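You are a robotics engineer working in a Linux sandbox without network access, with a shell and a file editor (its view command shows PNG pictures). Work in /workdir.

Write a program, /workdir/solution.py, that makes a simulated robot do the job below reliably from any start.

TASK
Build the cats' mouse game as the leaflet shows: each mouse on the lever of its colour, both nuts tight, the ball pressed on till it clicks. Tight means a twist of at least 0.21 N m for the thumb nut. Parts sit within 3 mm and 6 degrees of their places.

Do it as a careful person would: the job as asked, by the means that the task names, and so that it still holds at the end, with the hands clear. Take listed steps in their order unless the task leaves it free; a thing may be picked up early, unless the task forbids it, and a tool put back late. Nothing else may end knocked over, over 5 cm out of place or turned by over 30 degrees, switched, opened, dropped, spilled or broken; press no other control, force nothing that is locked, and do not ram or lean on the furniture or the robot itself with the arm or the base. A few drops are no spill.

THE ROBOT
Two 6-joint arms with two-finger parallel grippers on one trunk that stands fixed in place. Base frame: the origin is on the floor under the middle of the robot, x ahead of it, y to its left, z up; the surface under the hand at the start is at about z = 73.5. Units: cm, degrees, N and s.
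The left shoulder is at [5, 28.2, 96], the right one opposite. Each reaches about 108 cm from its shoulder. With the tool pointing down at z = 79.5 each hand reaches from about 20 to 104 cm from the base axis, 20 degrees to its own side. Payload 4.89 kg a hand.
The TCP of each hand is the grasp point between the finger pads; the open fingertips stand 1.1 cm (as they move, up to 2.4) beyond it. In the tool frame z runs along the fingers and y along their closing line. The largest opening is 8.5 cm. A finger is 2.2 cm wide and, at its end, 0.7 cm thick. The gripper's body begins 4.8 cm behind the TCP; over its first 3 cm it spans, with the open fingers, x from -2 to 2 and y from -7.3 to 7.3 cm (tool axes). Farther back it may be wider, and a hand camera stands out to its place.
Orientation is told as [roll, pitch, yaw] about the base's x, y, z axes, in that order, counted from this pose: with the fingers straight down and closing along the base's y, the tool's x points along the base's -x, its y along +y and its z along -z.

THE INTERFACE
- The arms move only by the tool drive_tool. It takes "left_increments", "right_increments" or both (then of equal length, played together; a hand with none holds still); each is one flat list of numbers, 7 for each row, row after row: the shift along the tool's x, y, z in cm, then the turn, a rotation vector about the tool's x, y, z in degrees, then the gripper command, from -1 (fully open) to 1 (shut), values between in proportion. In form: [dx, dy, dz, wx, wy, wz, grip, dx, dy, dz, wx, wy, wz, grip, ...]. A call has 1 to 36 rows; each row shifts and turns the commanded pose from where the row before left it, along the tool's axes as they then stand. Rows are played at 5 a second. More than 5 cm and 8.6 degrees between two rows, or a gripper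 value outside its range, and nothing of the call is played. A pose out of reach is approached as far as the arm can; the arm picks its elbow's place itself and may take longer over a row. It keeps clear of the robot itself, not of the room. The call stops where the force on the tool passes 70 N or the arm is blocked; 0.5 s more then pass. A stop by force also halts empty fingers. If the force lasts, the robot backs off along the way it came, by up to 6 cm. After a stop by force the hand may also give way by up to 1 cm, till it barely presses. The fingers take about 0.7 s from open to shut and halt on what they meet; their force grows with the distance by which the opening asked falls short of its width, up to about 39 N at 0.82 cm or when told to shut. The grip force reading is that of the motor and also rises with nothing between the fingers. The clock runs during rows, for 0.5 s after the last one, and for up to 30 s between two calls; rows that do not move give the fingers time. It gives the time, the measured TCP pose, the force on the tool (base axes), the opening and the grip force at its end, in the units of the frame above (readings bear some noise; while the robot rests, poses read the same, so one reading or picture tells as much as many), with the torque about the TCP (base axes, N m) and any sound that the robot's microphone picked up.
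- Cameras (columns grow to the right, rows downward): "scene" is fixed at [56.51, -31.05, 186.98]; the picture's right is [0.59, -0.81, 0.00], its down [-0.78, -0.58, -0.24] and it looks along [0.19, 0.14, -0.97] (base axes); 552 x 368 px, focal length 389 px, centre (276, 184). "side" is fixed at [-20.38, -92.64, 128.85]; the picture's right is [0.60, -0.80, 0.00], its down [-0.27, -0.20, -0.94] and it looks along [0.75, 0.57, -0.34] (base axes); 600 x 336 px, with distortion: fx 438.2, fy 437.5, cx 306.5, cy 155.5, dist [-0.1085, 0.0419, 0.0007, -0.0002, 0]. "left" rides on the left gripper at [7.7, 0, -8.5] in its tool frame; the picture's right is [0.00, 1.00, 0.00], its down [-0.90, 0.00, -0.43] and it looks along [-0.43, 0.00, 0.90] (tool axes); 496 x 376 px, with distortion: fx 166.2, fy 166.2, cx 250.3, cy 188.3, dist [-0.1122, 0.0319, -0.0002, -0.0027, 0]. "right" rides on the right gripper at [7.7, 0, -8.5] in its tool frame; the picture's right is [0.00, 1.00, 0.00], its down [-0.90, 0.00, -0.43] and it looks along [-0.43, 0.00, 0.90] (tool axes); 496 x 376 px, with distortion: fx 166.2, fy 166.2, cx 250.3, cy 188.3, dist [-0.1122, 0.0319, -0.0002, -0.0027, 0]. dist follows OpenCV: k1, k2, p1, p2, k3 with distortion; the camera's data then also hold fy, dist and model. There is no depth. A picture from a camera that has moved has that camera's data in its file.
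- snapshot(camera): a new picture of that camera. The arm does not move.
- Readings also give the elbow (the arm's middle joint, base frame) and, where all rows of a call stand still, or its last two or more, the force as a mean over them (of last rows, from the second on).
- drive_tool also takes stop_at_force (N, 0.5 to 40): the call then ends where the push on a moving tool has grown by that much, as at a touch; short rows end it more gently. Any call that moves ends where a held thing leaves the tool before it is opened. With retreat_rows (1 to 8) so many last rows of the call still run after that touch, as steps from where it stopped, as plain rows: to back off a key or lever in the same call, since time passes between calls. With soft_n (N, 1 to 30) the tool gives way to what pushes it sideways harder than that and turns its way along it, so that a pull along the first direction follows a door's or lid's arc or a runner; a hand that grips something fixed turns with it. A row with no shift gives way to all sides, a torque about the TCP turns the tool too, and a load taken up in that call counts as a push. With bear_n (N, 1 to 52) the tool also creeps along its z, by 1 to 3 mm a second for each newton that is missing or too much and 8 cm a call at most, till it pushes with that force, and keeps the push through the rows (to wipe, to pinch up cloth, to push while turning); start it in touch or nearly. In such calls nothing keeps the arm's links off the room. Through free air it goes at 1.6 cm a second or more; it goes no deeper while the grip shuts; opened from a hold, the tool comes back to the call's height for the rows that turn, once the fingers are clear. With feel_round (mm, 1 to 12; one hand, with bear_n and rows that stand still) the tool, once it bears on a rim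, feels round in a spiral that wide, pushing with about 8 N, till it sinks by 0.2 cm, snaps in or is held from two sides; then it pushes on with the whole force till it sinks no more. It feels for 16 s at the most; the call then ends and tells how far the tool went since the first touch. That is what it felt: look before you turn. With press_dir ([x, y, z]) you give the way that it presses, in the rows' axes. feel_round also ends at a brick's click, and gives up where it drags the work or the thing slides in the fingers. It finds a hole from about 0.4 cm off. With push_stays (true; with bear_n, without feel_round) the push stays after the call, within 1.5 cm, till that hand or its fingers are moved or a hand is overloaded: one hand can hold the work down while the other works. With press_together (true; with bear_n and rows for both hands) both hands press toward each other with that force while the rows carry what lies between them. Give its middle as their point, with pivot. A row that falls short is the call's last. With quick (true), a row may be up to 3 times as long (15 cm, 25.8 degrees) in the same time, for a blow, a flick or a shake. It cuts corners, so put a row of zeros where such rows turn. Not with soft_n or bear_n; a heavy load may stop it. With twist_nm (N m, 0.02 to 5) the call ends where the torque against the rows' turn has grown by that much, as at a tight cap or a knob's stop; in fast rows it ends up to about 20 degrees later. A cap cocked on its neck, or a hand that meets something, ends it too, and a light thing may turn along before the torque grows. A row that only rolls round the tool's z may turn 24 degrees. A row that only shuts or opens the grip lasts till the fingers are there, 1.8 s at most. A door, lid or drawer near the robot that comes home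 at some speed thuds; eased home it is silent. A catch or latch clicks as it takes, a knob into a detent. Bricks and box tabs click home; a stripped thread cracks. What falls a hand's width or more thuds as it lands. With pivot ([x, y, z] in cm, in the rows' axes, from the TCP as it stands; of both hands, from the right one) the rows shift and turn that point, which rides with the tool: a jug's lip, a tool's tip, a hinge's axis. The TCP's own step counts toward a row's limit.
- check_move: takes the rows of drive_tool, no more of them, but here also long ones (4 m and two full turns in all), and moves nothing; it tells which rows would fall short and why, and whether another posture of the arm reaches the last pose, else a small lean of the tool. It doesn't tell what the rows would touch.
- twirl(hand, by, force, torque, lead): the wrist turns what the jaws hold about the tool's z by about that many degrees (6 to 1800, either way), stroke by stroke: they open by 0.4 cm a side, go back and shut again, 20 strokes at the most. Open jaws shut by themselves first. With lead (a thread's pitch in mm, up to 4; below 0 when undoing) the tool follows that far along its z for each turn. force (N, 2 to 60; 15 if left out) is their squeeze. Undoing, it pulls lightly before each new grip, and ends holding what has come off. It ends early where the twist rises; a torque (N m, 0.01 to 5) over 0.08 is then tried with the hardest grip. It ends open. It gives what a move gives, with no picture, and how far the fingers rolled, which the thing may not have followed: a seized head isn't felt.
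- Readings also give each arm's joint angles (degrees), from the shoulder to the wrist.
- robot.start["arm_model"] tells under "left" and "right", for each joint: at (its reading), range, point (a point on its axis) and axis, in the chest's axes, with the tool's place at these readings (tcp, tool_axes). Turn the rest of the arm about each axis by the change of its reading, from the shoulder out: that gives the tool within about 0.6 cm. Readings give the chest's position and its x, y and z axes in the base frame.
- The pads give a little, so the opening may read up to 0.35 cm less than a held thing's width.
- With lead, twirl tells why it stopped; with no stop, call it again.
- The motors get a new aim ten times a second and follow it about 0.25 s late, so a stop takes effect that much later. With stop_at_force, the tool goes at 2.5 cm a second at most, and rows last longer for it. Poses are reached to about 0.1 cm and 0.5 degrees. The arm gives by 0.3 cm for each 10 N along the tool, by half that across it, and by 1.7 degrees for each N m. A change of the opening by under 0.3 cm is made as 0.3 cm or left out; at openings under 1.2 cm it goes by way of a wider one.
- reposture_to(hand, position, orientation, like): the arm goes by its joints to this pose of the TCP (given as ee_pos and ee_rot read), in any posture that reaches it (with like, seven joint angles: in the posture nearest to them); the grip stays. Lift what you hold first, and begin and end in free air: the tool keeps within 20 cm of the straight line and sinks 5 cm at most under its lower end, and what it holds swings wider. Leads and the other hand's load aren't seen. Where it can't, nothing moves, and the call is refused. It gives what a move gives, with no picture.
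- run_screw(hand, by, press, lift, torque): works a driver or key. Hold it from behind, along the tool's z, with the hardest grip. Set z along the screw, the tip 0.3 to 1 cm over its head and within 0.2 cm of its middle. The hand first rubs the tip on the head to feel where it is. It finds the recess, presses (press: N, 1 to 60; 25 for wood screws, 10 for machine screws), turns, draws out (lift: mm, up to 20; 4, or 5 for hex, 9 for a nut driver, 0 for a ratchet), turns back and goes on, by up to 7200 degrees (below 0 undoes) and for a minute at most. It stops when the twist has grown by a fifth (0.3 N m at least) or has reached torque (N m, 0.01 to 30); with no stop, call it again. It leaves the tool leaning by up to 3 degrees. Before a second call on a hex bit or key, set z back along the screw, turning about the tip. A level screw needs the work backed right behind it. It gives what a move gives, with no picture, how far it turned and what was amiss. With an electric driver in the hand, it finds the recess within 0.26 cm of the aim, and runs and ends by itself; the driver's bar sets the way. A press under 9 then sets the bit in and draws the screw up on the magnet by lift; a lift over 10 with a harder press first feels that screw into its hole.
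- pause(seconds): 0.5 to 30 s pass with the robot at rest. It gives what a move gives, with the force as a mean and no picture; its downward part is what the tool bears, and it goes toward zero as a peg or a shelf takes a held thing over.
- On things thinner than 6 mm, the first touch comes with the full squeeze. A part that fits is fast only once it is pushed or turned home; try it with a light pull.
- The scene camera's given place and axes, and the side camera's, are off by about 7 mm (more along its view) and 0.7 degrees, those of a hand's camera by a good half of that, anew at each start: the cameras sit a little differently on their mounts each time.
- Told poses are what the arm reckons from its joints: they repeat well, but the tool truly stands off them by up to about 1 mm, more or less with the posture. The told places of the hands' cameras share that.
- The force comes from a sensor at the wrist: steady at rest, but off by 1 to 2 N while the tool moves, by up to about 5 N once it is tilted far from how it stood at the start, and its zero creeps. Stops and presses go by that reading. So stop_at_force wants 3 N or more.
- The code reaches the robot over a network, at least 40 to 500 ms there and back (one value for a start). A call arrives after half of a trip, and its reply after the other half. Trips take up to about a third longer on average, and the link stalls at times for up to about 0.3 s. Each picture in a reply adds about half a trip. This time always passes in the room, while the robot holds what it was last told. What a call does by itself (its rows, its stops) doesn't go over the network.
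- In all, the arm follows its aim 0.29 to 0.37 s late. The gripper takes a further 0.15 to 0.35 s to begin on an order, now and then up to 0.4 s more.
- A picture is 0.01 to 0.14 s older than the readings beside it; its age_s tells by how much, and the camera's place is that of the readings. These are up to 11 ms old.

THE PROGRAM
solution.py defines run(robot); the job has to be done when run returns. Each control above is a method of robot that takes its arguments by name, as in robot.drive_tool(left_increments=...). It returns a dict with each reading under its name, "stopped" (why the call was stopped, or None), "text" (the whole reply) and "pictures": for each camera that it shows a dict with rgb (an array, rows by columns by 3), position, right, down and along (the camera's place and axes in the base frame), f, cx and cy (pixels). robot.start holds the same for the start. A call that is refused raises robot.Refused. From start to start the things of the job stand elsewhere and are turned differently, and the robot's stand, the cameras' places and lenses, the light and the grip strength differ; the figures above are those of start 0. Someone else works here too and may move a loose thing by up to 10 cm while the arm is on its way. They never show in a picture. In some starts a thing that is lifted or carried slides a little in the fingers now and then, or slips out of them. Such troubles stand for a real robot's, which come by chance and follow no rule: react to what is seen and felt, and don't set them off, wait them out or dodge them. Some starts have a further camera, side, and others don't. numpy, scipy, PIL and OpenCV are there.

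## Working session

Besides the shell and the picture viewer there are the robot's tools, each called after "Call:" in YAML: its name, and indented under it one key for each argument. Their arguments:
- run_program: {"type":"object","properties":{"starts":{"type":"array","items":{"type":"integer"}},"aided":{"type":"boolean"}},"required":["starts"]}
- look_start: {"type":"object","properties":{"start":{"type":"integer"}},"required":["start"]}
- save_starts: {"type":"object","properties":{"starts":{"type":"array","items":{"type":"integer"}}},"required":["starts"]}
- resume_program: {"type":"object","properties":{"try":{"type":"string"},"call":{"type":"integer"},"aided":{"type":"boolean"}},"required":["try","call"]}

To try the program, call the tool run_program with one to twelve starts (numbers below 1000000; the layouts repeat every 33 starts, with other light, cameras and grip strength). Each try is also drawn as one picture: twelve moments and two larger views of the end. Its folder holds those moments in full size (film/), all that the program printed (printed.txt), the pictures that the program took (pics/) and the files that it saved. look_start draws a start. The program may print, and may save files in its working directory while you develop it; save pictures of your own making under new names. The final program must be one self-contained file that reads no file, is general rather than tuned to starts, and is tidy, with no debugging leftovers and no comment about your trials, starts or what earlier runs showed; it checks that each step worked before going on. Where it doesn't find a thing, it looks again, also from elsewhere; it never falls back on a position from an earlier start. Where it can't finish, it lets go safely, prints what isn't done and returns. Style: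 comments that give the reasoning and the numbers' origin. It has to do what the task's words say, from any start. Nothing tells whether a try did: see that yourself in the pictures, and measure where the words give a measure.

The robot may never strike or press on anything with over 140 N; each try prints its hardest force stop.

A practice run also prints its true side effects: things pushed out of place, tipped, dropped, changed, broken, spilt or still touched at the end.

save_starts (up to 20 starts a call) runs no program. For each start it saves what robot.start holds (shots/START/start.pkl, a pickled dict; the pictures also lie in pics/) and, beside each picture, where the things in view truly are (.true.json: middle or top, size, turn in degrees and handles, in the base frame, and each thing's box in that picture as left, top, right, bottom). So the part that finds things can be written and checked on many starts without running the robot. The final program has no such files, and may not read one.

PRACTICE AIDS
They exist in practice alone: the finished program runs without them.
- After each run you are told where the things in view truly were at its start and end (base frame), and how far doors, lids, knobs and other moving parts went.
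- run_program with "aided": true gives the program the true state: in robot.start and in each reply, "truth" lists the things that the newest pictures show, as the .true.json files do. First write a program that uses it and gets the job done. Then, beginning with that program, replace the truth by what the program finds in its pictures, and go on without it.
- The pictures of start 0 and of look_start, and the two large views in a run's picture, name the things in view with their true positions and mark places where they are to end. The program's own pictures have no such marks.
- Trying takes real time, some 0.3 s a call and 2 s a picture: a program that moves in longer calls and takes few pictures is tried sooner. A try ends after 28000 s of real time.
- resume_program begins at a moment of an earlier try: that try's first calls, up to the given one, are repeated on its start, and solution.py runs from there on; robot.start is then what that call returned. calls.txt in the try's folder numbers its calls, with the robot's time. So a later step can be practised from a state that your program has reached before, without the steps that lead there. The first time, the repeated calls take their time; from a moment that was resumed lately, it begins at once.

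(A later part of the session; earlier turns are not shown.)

```bash
cd /workdir; cat src/50_arm.py src/45_scene.py; sed -n '105,114p' runs/034_start37/calls.txt | cut -c1-250
```

```text
# ----------------------------------------------------------------------------------------------
# The arms.
# ----------------------------------------------------------------------------------------------

DOWN = np.diag([-1.0, 1.0, -1.0])  # the tool at roll, pitch and yaw 0
OPEN = 8.5
STRETCH = 0.992  # the elbow is still bent by 15 degrees


def tool_pose(at, angles=(0, 0, 0)):
    return pose(at, Rotation.from_euler("xyz", angles, degrees=True).as_matrix() @ DOWN)


def angles_of(T):
    return Rotation.from_matrix(T[:3, :3] @ DOWN).as_euler("xyz", degrees=True)


def line(A, B, step, angle_step=8.4):
    """Poses from A (left out) to B. Roll, pitch and yaw change evenly, so the wrist never goes
    round the back, where its joint ends."""
    a, b = angles_of(A), angles_of(B)
    roll, pitch, yaw = abs(b - a)
    count = int(max(np.linalg.norm(B[:3, 3] - A[:3, 3]) / step,
                    np.hypot(roll + yaw, pitch) / angle_step)) + 1
    return [tool_pose(A[:3, 3] + s * (B[:3, 3] - A[:3, 3]), a + s * (b - a))
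            for s in np.arange(1, count + 1) / count]


class Arm:
    """One arm: where its links go, how it is driven, and its camera."""

    # Link lengths from arm_model: upper arm, forearm, sideways step, wrist link, wrist to TCP.
    UPPER, FORE, SIDE, WRIST, HAND = 42.5, 39.2, 13.3, 10.0, 24.2

    def __init__(self, robot, name):
        self.robot, self.name, self.side = robot, name, 1 if name == "left" else -1
        self.reply, self.camera, self.clicked = robot.start, Camera(), False
        self.shoulder = (np.array(robot.start["chest position"]) + np.array(
            robot.start["arm_model"][name]["point"][0]) @ np.array(robot.start["chest axes"]))
        self.aim, self.asked = self.tool, OPEN  # the commanded pose and opening
        self.shunned = []  # tool poses at which the present step has gone wrong

    def read(self, key):
        return np.array(self.reply[f"{self.name}_{key}"], float)

    @property
    def tool(self):
        return tool_pose(self.read("ee_pos"), self.read("ee_rot"))

    @property
    def opening(self):
        return float(self.read("width"))

    def posture(self, T):
        """For tool poses: the stretch of the arm (1 is straight), the last joint's angle, and
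        the points that its wrist and forearm run through."""
        along = T[..., :3, 2]
        wrist = T[..., :3, 3] - self.HAND * along
        x, y, _ = np.moveaxis(wrist - self.shoulder, -1, 0)
        bearing = np.arctan2(y, x) + self.side * np.arcsin(np.minimum(self.SIDE / np.hypot(x, y), 1))
        across = np.stack([-np.sin(bearing), np.cos(bearing), 0 * bearing], -1)
        link = unit(np.cross(along, across))
        bend = wrist - self.WRIST * link
        end = bend + self.side * self.SIDE * across
        roll = np.degrees(np.arctan2(-np.sum(link * T[..., :3, 1], -1),
                                     -np.sum(link * T[..., :3, 0], -1)))
        stretch = np.linalg.norm(end - self.shoulder, axis=-1) / (self.UPPER + self.FORE)
        return stretch, roll, [wrist, bend, (bend + end) / 2, end,
                               *(end + k * unit(self.shoulder - end) for k in (8, 16, 24))]

    def reaches(self, T):
        stretch, roll, _ = self.posture(T)
        return stretch < STRETCH and abs(roll) < 160 and abs(angles_of(T)[2]) < 170

    def within_reach(self, T):
        """T, drawn in toward the shoulder if it is too far out."""
        for _ in range(3):
            excess = max(self.posture(T)[0] - STRETCH, 0) * (self.UPPER + self.FORE)
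            T = shifted(T, excess * unit((self.shoulder - T[:3, 3]) * (1, 1, 0)))
        return T

    def rows(self, path):
        rows, last = [], self.aim
        for T in path:
            step = inv(last) @ T
            rows += [*step[:3, 3], *rotvec(step[:3, :3]), 1 - 2 * self.asked / OPEN]
            last = T
        return [float(value) for value in rows]

    def note(self, reply, goal):
        """Keeps the commanded pose: by reckoning, which has no noise, unless the tool is elsewhere."""
        self.reply = reply
        self.clicked |= any(sound in str(reply.get("heard")) for sound in ("snap", "click"))
        distance, turning = apart(goal, self.tool)
        self.aim = self.tool if reply["stopped"] or distance > 0.15 or turning > 0.6 else goal

    def play(self, path, **options):
        """Drives through the poses; returns why it was stopped, or None."""
        while path:
            piece, path = path[:36], path[36:]
            self.note(self.robot.drive_tool(**{f"{self.name}_increments": self.rows(piece)},
                                            **options), piece[-1])
            if self.reply["stopped"] or not path:
                break
            path = line(self.aim, path[0], 4.9) + path[1:]
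        return self.reply["stopped"]

    def go(self, *goals, step=4.0, **options):
        path = [self.aim]
        for goal in goals:
            path += line(path[-1], goal, step)
        return self.play(path[1:], **options)

    def grip(self, opening):
        self.asked = float(np.clip(opening, 0, OPEN))
        for _ in range(3):  # a thing that shifts between the pads ends the call early
            if not self.play([self.aim] * 2):
                break
        return self.opening

    def look(self):
        picture = self.robot.snapshot(camera=self.name)["pictures"][self.name]
        self.camera.places.append(apply(inv(self.tool), picture["position"]))
        return View(picture, self.camera, self.opening)
# ----------------------------------------------------------------------------------------------
# The scene: what is where.
# ----------------------------------------------------------------------------------------------

TABLE = 73.5  # as the task gives it
BOARD = TABLE + 0.9  # the top of the loose board that the game lies on
# The board's edge is rounded, so it shows a little under the top. The table's front edge and its
# half width are told from the board's middle.
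BOARD_SIZE = (17.4, 45.0)
BOARD_SHAPE = Shape().box((-17.4, 17.4), (-45, 45), (-0.9, -0.13), foot=0)
TABLE_FRONT, TABLE_SIDE = -23.35, 67.8

FLAT = (0.8, 0.8, 0.03, 0.1, 0.1, 4)  # the slack of a thing that is known to lie flat
LOOSE = (0.8, 0.8, 0.6, 8, 8, 8)  # and of one that may lean
SNUG = ("keeper", "block", "lid", "drum")  # their holes leave them under a millimetre of play


class Part(Body):
    def __init__(self, sort, colour):
        super().__init__(KINDS[sort].shape, None)
        self.sort, self.kind, self.colour = sort, KINDS[sort], colour
        self.name = f"{colour} {sort}"
        self.rests = self.kind.rests  # the ways in which it may lie
        self.on_base = None  # its pose on the base, once it is built in
        self.merit, self.flat = 0.0, sort == "base"  # how well it was seen; whether it lies flat
        self.missed = 0  # how often in a row the hands have failed to get it
        self.astray = False

    def upset(self):
        """After a fall it may lie anywhere near, also on the game, and in any way."""
        self.astray, self.rests = True, self.kind.rests + self.kind.falls

    @property
    def centre(self):
        return apply(self.T, self.kind.middle)

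    @property
    def lean(self):
        """The angle between its own upright and the room's."""
        return angle((self.T @ self.kind.same)[:, :3, 2], Z).min()


def depth_in(points, body):
    """How deep the points lie inside the body; below 0 outside."""
    points = apply(inv(body.T), points)
    return np.max([-(points @ planes[:, :3].T + planes[:, 3]).max(1)
                   for planes, _, _ in body.shape.solids], axis=0)


def leaning(kind, T):
    """Pose T tipped to all sides, as far as lifts the part's ends by about 2."""
    middle = apply(T, kind.middle)
    spread = (apply(T, kind.shape.cloud) - middle) * (1, 1, 0)
    lengthwise = np.linalg.svd(spread, full_matrices=False)[2][0]
    for way in (turn(Z, a) @ lengthwise for a in range(0, 360, 90 if kind.long else 45)):
        tip = min(np.degrees(np.arctan(2.2 / (spread @ way).max())), 40)
        for lift in (0, 1.5) if kind.long else (0,):
            yield shifted(turned(T, tip * np.cross(Z, way), middle), lift * Z)


def jiggled(kind, T, chance):
    """Pose T, changed at random by about as much as one edge may be mistaken for the next."""
    spans = np.ptp(kind.shape.cloud, axis=0)
    tips = np.degrees(0.6 / np.hypot(np.roll(spans, 1), np.roll(spans, 2)))
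    T = turned(T, T[:3, :3] @ chance.normal(0, tips), apply(T, kind.middle))
    return shifted(T, chance.normal(0, 0.2, 3))


class Scene:
    def __init__(self):
        self.chance = np.random.default_rng(0)
        self.board, self.base = Body(BOARD_SHAPE, None, FLAT), Part("base", "beech")
        self.built = []  # the parts that are built in, in their order
        # Big and plain ones come first: what they explain is not mistaken for a smaller part.
        self.parts = [Part(*entry) for entry in [
            ("lid", "cheese"), ("keeper", "brown"), ("wall", "white"),
            *(("lever", colour) for colour in LANES), *[("drum", "teal")] * 2,
            *[("drum", "beige")] * 2, *[("block", "white")] * 2, ("ball", "pink"),
            *[("nut", "brass")] * 2, *(("mouse", colour) for colour in LANES)]]

    def bodies(self, *but, near=None, radius=30):
        """The things whose places are known."""
        known = [b for b in (self.base, *self.parts) if b not in but and b.T is not None]
        return [b for b in known if near is None or b.held
                or np.linalg.norm(b.T[:2, 3] - near[:2]) < radius + b.kind.size]

    def move_base(self, T):
        self.base.T = T
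        for part in self.built:
            part.T = T @ part.on_base

    def fit_game(self, T, slack, views, blurs, trials=()):
        """Fits the base from pose T on, as one body with the parts that sit on it without play.
        `trials` are fitted along, in place of their parts."""
        snug = [p for p in self.built if p.sort in SNUG]
        shape = Shape().join(self.base.shape, np.eye(4))
        for part in snug:
            shape.join(part.shape, part.on_base)
        game = Body(shape, T, slack)
        fit([game, *trials], views, self.bodies(self.base, *snug, *(t.part for t in trials)), blurs)
        return game

    def floor(self, points):
        """The height of the board or the table under the points; 0 beside the table."""
        x, y, _ = np.moveaxis(apply(inv(self.board.T), points), -1, 0)
        return np.select([(abs(x) < BOARD_SIZE[0]) & (abs(y) < BOARD_SIZE[1]),
                          (x > TABLE_FRONT) & (abs(y) < TABLE_SIDE)], [BOARD, TABLE], 0)

    def at_back(self, points):
        """Whether points lie behind the board, where the leaflet and the basket stand."""
        x, y, _ = np.moveaxis(apply(inv(self.board.T), points), -1, 0)
        return (x > BOARD_SIZE[0] + 2) & (y > -33)

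    def past_side(self, points):
        """How far points go beyond 10 from the table's left end; at 15 stands a tall cabinet."""
        x, y, _ = apply(inv(self.board.T), points).T
        return np.max((y - TABLE_SIDE - 10)[x > TABLE_FRONT - 9], initial=-99)

    def peril(self, part, points, height=8):
        """A rough chance that the part ends on the floor if it falls from that height there:
        it bounces or rolls the farther, the higher it was."""
        x, y, _ = np.moveaxis(apply(inv(self.board.T), points), -1, 0)
        inside = np.maximum(np.minimum(x - TABLE_FRONT, TABLE_SIDE - abs(y)), 0)
        return np.exp(-inside / (1.5 + (0.7 if part.kind.round else 0.4) * height))

    def over_base(self, point, margin=0):
        return all(abs(apply(inv(self.base.T), point)[:2]) < np.add((10, 18), margin))

    def judge(self, part, T, views, slack=LOOSE, blurs=(3, 1.5, 0.9)):
        """Fits the part from pose T on; returns the fitted body and how well it is borne out."""
        body = Body(part.shape, T, slack)
        others = self.bodies(part, near=T[:3, 3], radius=12)
        if not views:
            return body, 0.0
        fit([body], views, others, blurs)
        if part.kind.round:  # its outline says nothing of its spin
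            axis = body.T[:3, 2]
            R = swing(T[:3, 2], axis) @ T[:3, :3]
            if abs(axis[2]) < 0.95:  # lying, it is spun so that one of its grips closes level
                R = np.c_[np.cross(unit(np.cross(Z, axis)), axis), unit(np.cross(Z, axis)), axis]
            body.T = pose(body.T[:3, 3], R)
        fill = colour_share(body, part.colour, views, others)
        body.fill = fill  # DBG
        # A wrong fit often takes a smaller thing for a far one, which then lies in the table.
        # A part that is astray is seen from close by, where heights are surer.
        sunk = self.sunk(part, body.T) + 0.8 * part.astray
        return body, (body.support * min(fill / 0.5, 1) * min(body.seen / 12, 1)
                      * np.interp(sunk, (1.1, 2), (1, 0.4)))

    def sunk(self, part, T):
        return max(self.floor(apply(T, part.kind.middle)) - apply(T, part.shape.cloud)[:, 2].min(), 0)

    def find(self, part, overhead, least=0.3, floors=(TABLE, BOARD)):
        """Looks for a part in a view from above, and sets its pose if it is there."""
        guesses = [] if part.T is None else [part.T]
        scores = []
        for score, T in proposals(part, overhead, floors):
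            points = apply(T, part.shape.cloud[::5])
            if self.at_back(T[:3, 3]) or any(np.mean(depth_in(points, b) > -0.3) > 0.2
                                             for b in self.bodies(part, near=T[:3, 3], radius=5) if not b.held):
                continue
            if len(scores) == max(8, 4 * len(part.rests)) or score < 0.5 * max(scores, default=0):
                break
            scores.append(score)
            guesses.append(T)
        fits = [self.judge(part, T, best_views(overhead.views, apply(T, part.kind.middle), 4))
                for T in guesses]
        body, part.merit = max(fits, key=lambda entry: entry[1], default=(None, 0))
        if 0.2 < part.merit < 0.7 + 0.1 * part.astray:  # it may lean on something
            views = best_views(overhead.views, apply(body.T, part.kind.middle), 4)
            fits += [self.judge(part, T, views) for T in leaning(part.kind, body.T)]
            for k in range(36 * part.astray):  # in odd poses, the fit catches on wrong edges
                T = sorted(fits, key=lambda entry: -entry[1])[k % min(len(fits), 6 - k // 7)][0].T
                T = jiggled(part.kind, shifted(T, self.sunk(part, T) * Z), self.chance)
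                fits.append(self.judge(part, T, views, blurs=(2, 1.5, 0.9)))
            body, part.merit = max(fits, key=lambda entry: entry[1])
        part.log = [(0, *f) for f in fits]  # DBG
        if part.merit < least:
            return False
        part.T = body.T
        views = best_views(overhead.views, part.centre, 4)
        if part.sort == "ball":
            T = pointing(part, views, self.bodies(part, near=part.centre, radius=12))
            body, part.merit = self.judge(part, T, views)
            part.T = body.T
        part.flat = self.settle(part, views)
        return True

    def find_near(self, part, views):
        """Looks where the part was, then as far around as someone may have moved it."""
        floors = [TABLE, BOARD]
        if self.over_base(part.centre, 4):
            floors += [BOARD + z for z in (PLATE, 2.8, 4.2, 5.9, 8.1)]  # it may lie on the game
        for radius, least in (4, 0.6), (15, 0.45):
            reach = radius + part.kind.size
            if self.find(part, Overhead(views, part.centre[:2] - reach, part.centre[:2] + reach),
                         least, floors):
                return True
        part.T = None
        return False

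    def settle(self, part, views):
        """If the part rests flat on the board or the table, that fixes its height and tilt."""
        floor = self.floor(apply(part.T, part.shape.cloud)).max()
        for rest, _ in part.rests:
            up = (part.T @ part.kind.same)[:, :3, :3] @ rest[2, :3]
            if part.kind.round:  # it may have rolled
                axes = (part.T @ part.kind.same)[:, :3, 2]
                across = unit(Z - axes * axes[:, 2:])
                up = axes * rest[2, 2] + across * np.sqrt(max(1 - rest[2, 2] ** 2, 0))
            R = swing(max(up, key=lambda v: v[2]), Z) @ part.T[:3, :3]
            T = pose(part.centre - R @ part.kind.middle, R)
            T[2, 3] = floor - (part.shape.cloud @ R[2]).min()
            points = apply(T, part.shape.cloud)
            gaps = (points - apply(part.T, part.shape.cloud))[:, 2]
            # With no neighbour or edge to lean on it must lie flat, whatever shadows suggest.
            free = np.ptp(self.floor(points)) == 0 and all(
                depth_in(points, b).max() < -0.3
                for b in self.bodies(part, near=T[:3, 3], radius=13) if not b.held)
            if np.abs(gaps).max() < (0.7 if free else 0.45) and apart(T, part.T)[1] < 6 + 4 * free:
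                flat, merit = self.judge(part, T, views, FLAT, (1.5, 0.9))
                if merit > (0.7 if free else 0.9) * part.merit:
                    part.T = flat.T
                    return True
        return False

    def find_base(self, views):
        """Finds the board and the base, and with them how the cameras sit on the hands."""
        overhead = Overhead(views, (56, -90), (122, 76))

        def middle(axis, edges):
            """Where the long straight edges across this axis match their known spacing."""
            lines = [np.roll(overhead.layer(z)[1][..., 0].mean(1 - axis) * (1 - 2 * axis),
                             -round(offset / CELL)) for offset, z in edges]
            return overhead.low[axis] + CELL * np.argmax(gaussian_filter1d(sum(lines), 1.5))

        x, y = BOARD_SIZE
        self.board.T = pose((
            middle(0, [(TABLE_FRONT, TABLE), (-x, BOARD), (x, BOARD)]),
            middle(1, [(-TABLE_SIDE, TABLE), (-y, BOARD), (y, BOARD), (TABLE_SIDE, TABLE)]), BOARD))
        guesses = [T for _, T in proposals(self.base, overhead, [BOARD])
                   if self.floor(T[:3, 3]) == BOARD]
        fits = [self.judge(self.base, T, best_views(views, T[:3, 3], 3), FLAT)[0]
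                for T in guesses[:8]]
        if not fits:
            return False
        self.base.T = max(fits, key=lambda body: body.support * min(body.seen / 300, 1)).T
        self.calibrate(views)
        fit([self.board], views, [self.base])
        return min(self.base.support, self.board.support) > 0.5

    def calibrate(self, views):
        """Fits how the cameras sit on the hands: only then do views from all sides agree."""
        near = [v for v in views if abs(v.eye[1, 3] - self.base.T[1, 3]) < 34]
        self.base.T = pose((*self.base.T[:2, 3], BOARD), turn(Z, heading(self.base.T)))
        self.base.slack = np.array((1, 1, 0.003, 0.02, 0.02, 4))
        fit([self.base], near, (), (4, 2.5, 1.5, 1), dict.fromkeys(v.camera for v in near))

    def find_parts(self, views):
        middle = self.board.T[:2, 3]
        overhead = Overhead(views, middle - (29, TABLE_SIDE), middle + (30, TABLE_SIDE))
        for least in 0.65, 0.3:  # a doubtful find must not take the place of a sure one
            for part in self.parts:
                if part.T is None:
                    self.find(part, overhead, least)

    def find_again(self, views):
        """Forgets the loose parts that are no longer seen in their places, and seeks them."""
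        self.find_base_near(views)
        for part in self.bodies(self.base, *self.built):
            if not part.held and self.judge(
                    part, part.T, best_views(views, part.centre, 4))[1] < 0.45:
                part.T = None
        self.find_parts(views)

    def find_base_near(self, views):
        """Follows the base where it was nudged, or finds it as far off as it may have been put."""
        before = self.base.T

        def tried(T):
            self.move_base(T)
            # Where it overhangs the board, it may dip by half a degree.
            body = self.fit_game(T, (0.8, 0.8, 0.05, 0.3, 0.3, 4), best_views(views, T[:3, 3], 4),
                                 (6, 3, 1.5, 0.8))
            return body.support * min(body.seen / 100, 1), body.T

        fits = [tried(before)]
        if fits[0][0] < 0.62:
            overhead = Overhead(views, before[:2, 3] - 32, before[:2, 3] + 32)
            fits += [tried(T) for T in [
                T for _, T in proposals(self.base, overhead, [BOARD])
                if apart(T, before)[0] < 14 and apart(T, before)[1] < 70][:5]]
        support, T = max(fits, key=lambda entry: entry[0])
        log("base", T[:3, 3], rotvec(T[:3, :3]), np.array([f[0] for f in fits]))  # DBG
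        self.move_base(T if support > 0.5 else before)
        return support > 0.5
105 279.9 s drive_tool
106 280.3 s snapshot
107 281.7 s drive_tool
108 284.5 s drive_tool
109 287.2 s drive_tool
110 295.3 s drive_tool
111 302.6 s drive_tool
112 306.2 s drive_tool
113 308.0 s drive_tool
114 309.8 s drive_tool
```

View /workdir/runs/034_start37/film.png

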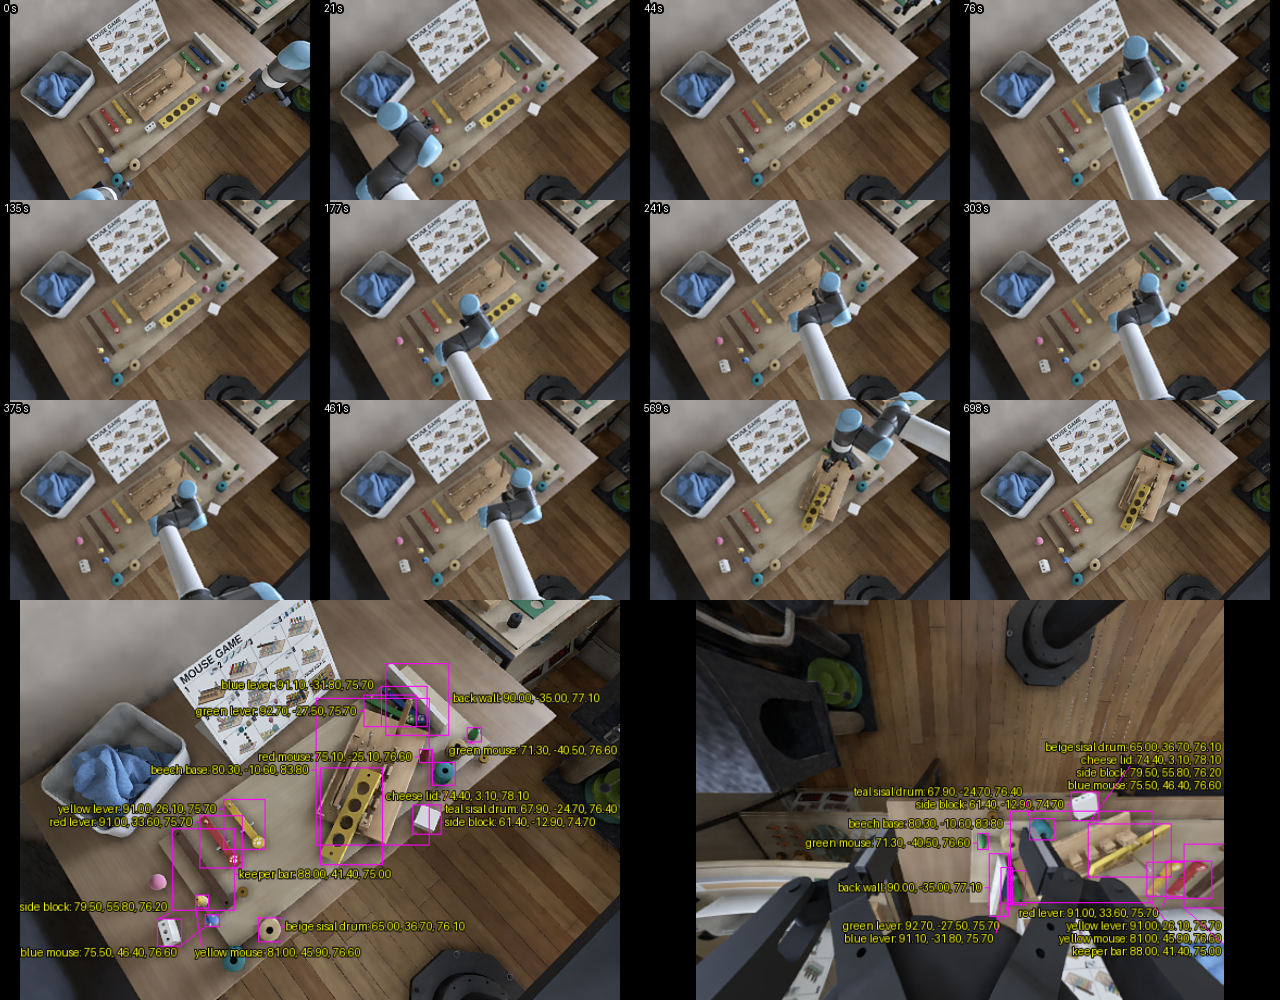

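```bash
cd /workdir; cat lg.py rt.py src/99_debug.py; cat src/10_geometry.py
```

```text
import pickle,sys
from core import *
np.set_printoptions(precision=2,suppress=True,linewidth=220)
def loadlog(run): return pickle.load(open(f'/workdir/runs/{run}/marks.pkl','rb'))
def view_of(run,entry,cams=None):
    n,_,k,e=entry; p=dict(e['picture']); p['rgb']=cv2.imread(f'/workdir/runs/{run}/views/{n}.png')[:,:,::-1].copy()
    a=e['state']['arms'][0 if k['camera']=='left' else 1]
    if cams is not None and k['camera'] in cams: c=cams[k['camera']]
    else:
        c=Camera(); c.error=a[2].copy(); c.woods=[a[3]]*9 if a[3] is not None else []
        if cams is not None: cams[k['camera']]=c
    pl=e['state'].get('places',[None,None])[0 if k['camera']=='left' else 1]
    c.places=[pl if pl is not None else (7.532,0.017,-8.17) if run.endswith('start14') and k['camera']=='right' else (7.68,0.01,-8.425)]
    v=View(p,c,e['opening']); v.n=n; v.hand=k['camera']; v.state=e['state']; v.truth=e.get('truth'); return v
def getviews(run,ns):
    M,L=loadlog(run); D={l[0]:l for l in L}; cams={}
    return [view_of(run,D[n],cams) for n in ns]
def scene_of(st):
    S=Scene()
    for p,v in zip((S.base,*S.parts),st['parts']): p.T,p.held,p.on_base,p.flat,p.merit=v
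    S.board.T=st['board']; return S
if __name__=='__main__':
    M,L=loadlog(sys.argv[1]); a,b=int(sys.argv[2]),int(sys.argv[3])
    for n,name,k,e in L:
        if a<=n<=b:
            if name=='snapshot': print(n,'snap',k['camera']); continue
            h=k.get('hand') or ('left' if 'left_increments' in k else 'right'); rows=np.reshape(k.get(h+'_increments',[0]*7),(-1,7))
            print(n,name[:5],h[0],len(rows),rows[:,:6].sum(0),{x:y for x,y in k.items() if 'incr' not in x},f"t{e['time']:.1f}",np.array(e[h+'_ee_pos']),np.array(e[h+'_ee_rot']),'w',e[h+'_width'],'F',np.array(e[h+'_ft_force']),(e['stopped'] or '')[:int(sys.argv[4]) if len(sys.argv)>4 else 0],e.get('sound',''))
# offline: routes for the carries of a run
import sys,time
from lg import *
import pickle
class R:
    start=pickle.load(open('/workdir/shots/0/start.pkl','rb')); Refused=KeyError
def builder(st):
    b=Builder(R()); restore(b,st); return b
if __name__=='__main__':
  M,L=loadlog(sys.argv[1])
  im=np.full((2,900,1500,3),255,np.uint8); 
  for c,st in sorted(M.items()):
    if st['name']!='hover': continue
    b=builder(st); step=Step(*st['step']); arm=b.move.arm
    goal=arm.within_reach(shifted(b.scene.base.T@pose(step.at)@st['spin']@inv(b.held.T),(step.entry+HOVER+1.5)*Z))
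    t=time.time(); path=b.route(arm,goal); t=time.time()-t
    P=np.array([T[:3,3] for T in path])
    print(step.sort,arm.name[0],'%.2fs'%t,arm.aim[:3,3].round(),goal[:3,3].round(),'| x',P[:,0].round().astype(int),'h',(P[:,2]-BOARD).round().astype(int))


import pickle, time, os, traceback
np.set_printoptions(precision=2, suppress=True, linewidth=250)
CALLS = [0]
LOG = []
def log(*a):
    with open("log.txt", "a") as f: print(f"[{CALLS[0]}]", *a, file=f)
def state_of(b):
    S = b.scene
    return dict(parts=[(p.T, p.held, p.on_base, p.flat, p.merit) for p in (S.base, *S.parts)], board=S.board.T, built=[S.parts.index(p) for p in S.built],
                arms=[(a.aim, a.asked, a.camera.error, a.camera.woods) for a in b.arms], width=b.width, calls=CALLS[0], places=[np.median(a.camera.places, 0) if a.camera.places else None for a in b.arms],
                move=b.move and tuple(b.move._replace(arm=b.arms.index(b.move.arm), then=None)))
def restore(b, st):
    S = b.scene
    for p, v in zip((S.base, *S.parts), st["parts"]):
        p.T, p.held, p.on_base, p.flat, p.merit = v
        if p.held: b.held = p
    S.built[:] = [S.parts[k] for k in st["built"]] if "built" in st else sorted((p for p in S.parts if p.on_base is not None), key=lambda p: np.argmin([np.linalg.norm(p.on_base[:3, 3] - s.at) for s in STEPS]))
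    S.board.T, b.width, CALLS[0] = st["board"], st["width"], st["calls"]
    if st.get("move"): m = Move(*st["move"]); b.move = m._replace(arm=b.arms[m.arm])
    for a, v in zip(b.arms, st["arms"]):
        a.aim, a.asked, a.camera.error, a.camera.woods = v
        a.camera.places = [st["places"][b.arms.index(a)]] * 20 if "places" in st else []
        a.camera.woods = [w for w in a.camera.woods if not np.isnan(w).any()]
MARKS = {}
def mark(name, b, **more):
    st = state_of(b); st.update({k: tuple(v) if isinstance(v, tuple) else v for k, v in more.items()}); st["name"] = name
    MARKS[CALLS[0]] = st
    if name != "hover": log("=====", name, more.get("step", ("", ""))[:2], f"t={max(a.reply['time'] for a in b.arms):.0f}")
    pickle.dump((MARKS, LOG), open("marks.pkl", "wb"))
class Spy:
    def __init__(self, robot):
        self.robot, self.start, self.b, self.Refused = robot, robot.start, None, robot.Refused
    def __getattr__(self, name):
        def call(**k):
            r = getattr(self.robot, name)(**k)
            CALLS[0] += 1
            e = {x: y for x, y in r.items() if x not in ("pictures", "text", "truth")}
            if name == "snapshot":
                e["picture"] = {x: y for x, y in r["pictures"][k["camera"]].items() if x != "rgb"}
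                e["state"] = state_of(self.b) if self.b else None
                e["opening"] = [a.opening for a in self.b.arms if a.name == k["camera"]][0]
                e["tool"] = [a.tool for a in self.b.arms if a.name == k["camera"]][0]
                e["truth"] = r.get("truth")
                os.makedirs("views", exist_ok=True)
                cv2.imwrite(f"views/{CALLS[0]}.png", np.asarray(r["pictures"][k["camera"]]["rgb"])[:, :, ::-1])
                if e["state"]: e["state"]["arms"] = [(*v[:3], np.median(v[3], 0) if v[3] else None) for v in e["state"]["arms"]]
            elif r["stopped"] or name != "drive_tool": e["text"] = r["text"]
            for x in r:
                if 'leant' in x or 'blocked' in str(r.get('stopped')) and x == 'stopped': log('!!!!', x, r['stopped'])
            LOG.append((CALLS[0], name, {x: y for x, y in k.items()}, e))
            return r
        return call
_init = Hands.__init__
def _spied(self, robot):
    spy = Spy(robot); _init(self, spy); spy.b = self
Hands.__init__ = _spied
_run = run
def guarded(f):
    def run(robot):
        try: f(robot)
        except SystemExit: pass
        except Exception: print(traceback.format_exc()[-700:])
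        pickle.dump((MARKS, LOG), open("marks.pkl", "wb"))
    return run
run = guarded(_run)
def resumed(robot, run, call):
    """Builder in the state of the last mark or snapshot up to this call."""
    M, L = pickle.load(open(f"/workdir/runs/{run}/marks.pkl", "rb"))
    start = pickle.load(open("/workdir/shots/0/start.pkl", "rb"))
    class R:
        def __getattr__(self, name): return getattr(robot, name)
    r = R(); r.start = start
    b = Builder(r)
    if call in M: st = M[call]
    else:
        st = [l for l in L if l[0] <= call and l[1] == "snapshot"][-1][3]["state"]
        st["arms"] = [(*v[:3], [v[3]] * 9) for v in st["arms"]]
    restore(b, st); CALLS[0] = call
    MARKS.update({k: v for k, v in M.items() if k <= call}); LOG.extend(l for l in L if l[0] <= call)
    for a in b.arms:
        a.reply = [l for l in L if l[0] <= call and l[1] != "snapshot"][-1][3]
        if call not in M: a.aim = a.tool
    return b, st
def extra(r):
    return [l for l in r["text"].split("\n") if not l.startswith(("time", "left", "right", "chest", "hardest", "stops so"))]
from collections import namedtuple
from contextlib import suppress
from functools import lru_cache, partial
from itertools import product, takewhile

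import cv2
import numpy as np
from scipy.ndimage import gaussian_filter1d
from scipy.spatial import ConvexHull
from scipy.spatial.transform import Rotation

# ----------------------------------------------------------------------------------------------
# Geometry. Lengths are cm, angles degrees, poses 4 x 4 matrices in the robot's base frame.
# ----------------------------------------------------------------------------------------------

X, Y, Z = np.eye(3)


def unit(v):
    v = np.asarray(v, float)
    return v / (np.linalg.norm(v, axis=-1, keepdims=True) + 1e-12)


def turn(axis, degrees):
    return Rotation.from_rotvec(unit(axis) * np.radians(degrees)).as_matrix()


def pose(at=(0, 0, 0), rot=None):
    T = np.eye(4)
    T[:3, 3] = at
    if rot is not None:
        T[:3, :3] = rot
    return T


def inv(T):
    return pose(-T[:3, :3].T @ T[:3, 3], T[:3, :3].T)


def apply(T, points):
    return np.asarray(points, float) @ T[:3, :3].T + T[:3, 3]


def shifted(T, by):
    return pose(T[:3, 3] + by, T[:3, :3])


def rotvec(R):
    return Rotation.from_matrix(R).as_rotvec(degrees=True)


def turned(T, vector, about):
    """T after a turn (rotation vector in base axes) about a point."""
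    R = Rotation.from_rotvec(vector, degrees=True).as_matrix()
    return pose(about + R @ (T[:3, 3] - about), R @ T[:3, :3])


def apart(A, B):
    """Distance and angle between two poses."""
    return np.linalg.norm(A[:3, 3] - B[:3, 3]), np.linalg.norm(rotvec(A[:3, :3].T @ B[:3, :3]))


def between(A, B, share):
    rot = Rotation.from_rotvec(rotvec(A[:3, :3].T @ B[:3, :3]) * share, degrees=True)
    return pose(A[:3, 3] + share * (B[:3, 3] - A[:3, 3]), A[:3, :3] @ rot.as_matrix())


def angle(a, b):
    return np.degrees(np.arccos(np.clip(unit(a) @ unit(b), -1, 1)))


def heading(T):
    return np.degrees(np.arctan2(T[1, 0], T[0, 0]))


def wrap(degrees, period=360):
    return (degrees + period / 2) % period - period / 2


def swing(a, b):
    """The shortest turn that takes direction a to b."""
    axis = np.cross(a, b)
    return turn(axis if np.linalg.norm(axis) > 1e-9 else np.cross(a, (0.6, 0.8, 0.1)), angle(a, b))


def ring(count):
    a = (np.arange(count) + 0.5) * 2 * np.pi / count
    return np.c_[np.cos(a), np.sin(a), np.zeros(count)]


def spaced(low, high, step):
    count = max(1, int(round((high - low) / step + 1e-3)))
    return low + (np.arange(count) + 0.5) * (high - low) / count


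class Shape:
    """A rigid body made of convex solids, with the points that a picture of it is matched by.

    edges: rows of point, tangent, normals of the two faces that meet there, weight, own colour?
    skin:  rows of point, normal, weight, own colour?; on round faces, where outlines may fall
    """

    STEP = 0.25

    def __init__(self):
        self.edges, self.skin = np.zeros((0, 14)), np.zeros((0, 8))
        self.solids, self.corners, self.holes, self.cloud = [], [], [], np.zeros((0, 3))

    def _edge(self, points, tangents, first, second, weight, own):
        n = len(points)
        columns = [np.broadcast_to(c, (n, 3)) for c in (points, tangents, first, second)]
        self.edges = np.r_[self.edges, np.c_[(*columns, np.full(n, weight), np.full(n, own))]]

    def solid(self, corners):
        """A convex solid that hides and obstructs, given by its corners."""
        corners = np.asarray(corners, float)
        planes = np.unique(np.round(ConvexHull(corners).equations, 5) + 0.0, axis=0)
        middle = (corners.max(0) + corners.min(0)) / 2
        self.corners.append(corners)
        self.solids.append((planes, middle, np.linalg.norm(corners - middle, axis=1).max()))
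        return self

    def box(self, x, y, z, weight=1.0, own=True, foot=1.0):
        """foot weighs the lower edges, which may lie in a contact shadow or be no edges at all."""
        span, axes = np.array([x, y, z], float), np.eye(3)
        for k in range(3):
            a, b = (k + 1) % 3, (k + 2) % 3
            along = spaced(*span[k], self.STEP)[:, None] * axes[k]
            for i in (0, 1):
                for j in (0, 1):
                    low = (a == 2 and i == 0) or (b == 2 and j == 0)
                    self._edge(along + span[a, i] * axes[a] + span[b, j] * axes[b], axes[k],
                               (2 * i - 1) * axes[a], (2 * j - 1) * axes[b],
                               weight * (foot if low else 1), own)
        ticks = [np.linspace(*s, int(np.ceil((s[1] - s[0]) / 0.6)) + 1) for s in span]
        grid = np.stack(np.meshgrid(*ticks), -1).reshape(-1, 3)
        self.cloud = np.r_[self.cloud, grid[np.isclose(grid[..., None], span).any((1, 2))]]
        return self.solid([(i, j, k) for i in x for j in y for k in z])

    def lathe(self, profile, place=np.eye(4), weight=1.0, own=True, foot=1.0):
        """A convex body of revolution about the z of place; profile: (radius, z) from below."""
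        profile = np.array(profile, float)
        R, around = place[:3, :3], ring(64)
        outline = np.r_[[[0, profile[0, 1]]], profile, [[0, profile[-1, 1]]]]
        normals = unit(np.diff(outline, axis=0)[:, ::-1] * (1, -1))
        for k, (r, z) in enumerate(profile):
            if r > 0.15 and normals[k] @ normals[k + 1] < 0.8:
                out = ring(int(round(2 * np.pi * r / self.STEP)))
                faces = [(n[0] * out + n[1] * Z) @ R.T for n in normals[k:k + 2]]
                self._edge(apply(place, r * out + z * Z), np.cross(Z, out) @ R.T, *faces,
                           weight * (foot if k == 0 else 1), own)
        for a, b, n in zip(profile, profile[1:], normals[1:]):
            length = np.linalg.norm(b - a)
            for s in spaced(0, 1, self.STEP / length):
                r, z = a + s * (b - a)
                rows = np.c_[apply(place, r * around + z * Z), (n[0] * around + n[1] * Z) @ R.T,
                             np.full(64, weight), np.full(64, own)]
                self.skin = np.r_[self.skin, rows]
        for a, b in zip(outline, outline[1:]):
            for s in np.linspace(0, 1, int(np.linalg.norm(b - a) / 0.6) + 2)[1:]:
                r, z = a + s * (b - a)
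                self.cloud = np.r_[self.cloud, apply(place, r * ring(int(r * 9) + 5) + z * Z)]
        return self.solid(apply(place, np.vstack([r * ring(12) + z * Z for r, z in profile])))

    def join(self, other, T):
        """Adds another shape at pose T."""
        R, edges, skin = T[:3, :3], other.edges, other.skin
        self.edges = np.r_[self.edges, np.c_[apply(T, edges[:, :3]), *(
            edges[:, k:k + 3] @ R.T for k in (3, 6, 9)), edges[:, 12:]]]
        self.skin = np.r_[self.skin, np.c_[apply(T, skin[:, :3]), skin[:, 3:6] @ R.T, skin[:, 6:]]]
        for corners in other.corners:
            self.solid(apply(T, corners))
        return self

    def hole(self, at, radius, side=1, weight=1.0):
        """The rim of an upright hole in a face that looks up (side 1) or down (-1)."""
        out = ring(int(round(2 * np.pi * radius / self.STEP * 1.5)))
        self._edge(at + radius * out, np.cross(Z, out), side * Z, side * Z, weight, False)
        self.holes.append((np.array(at, float), radius, side))
        return self
```

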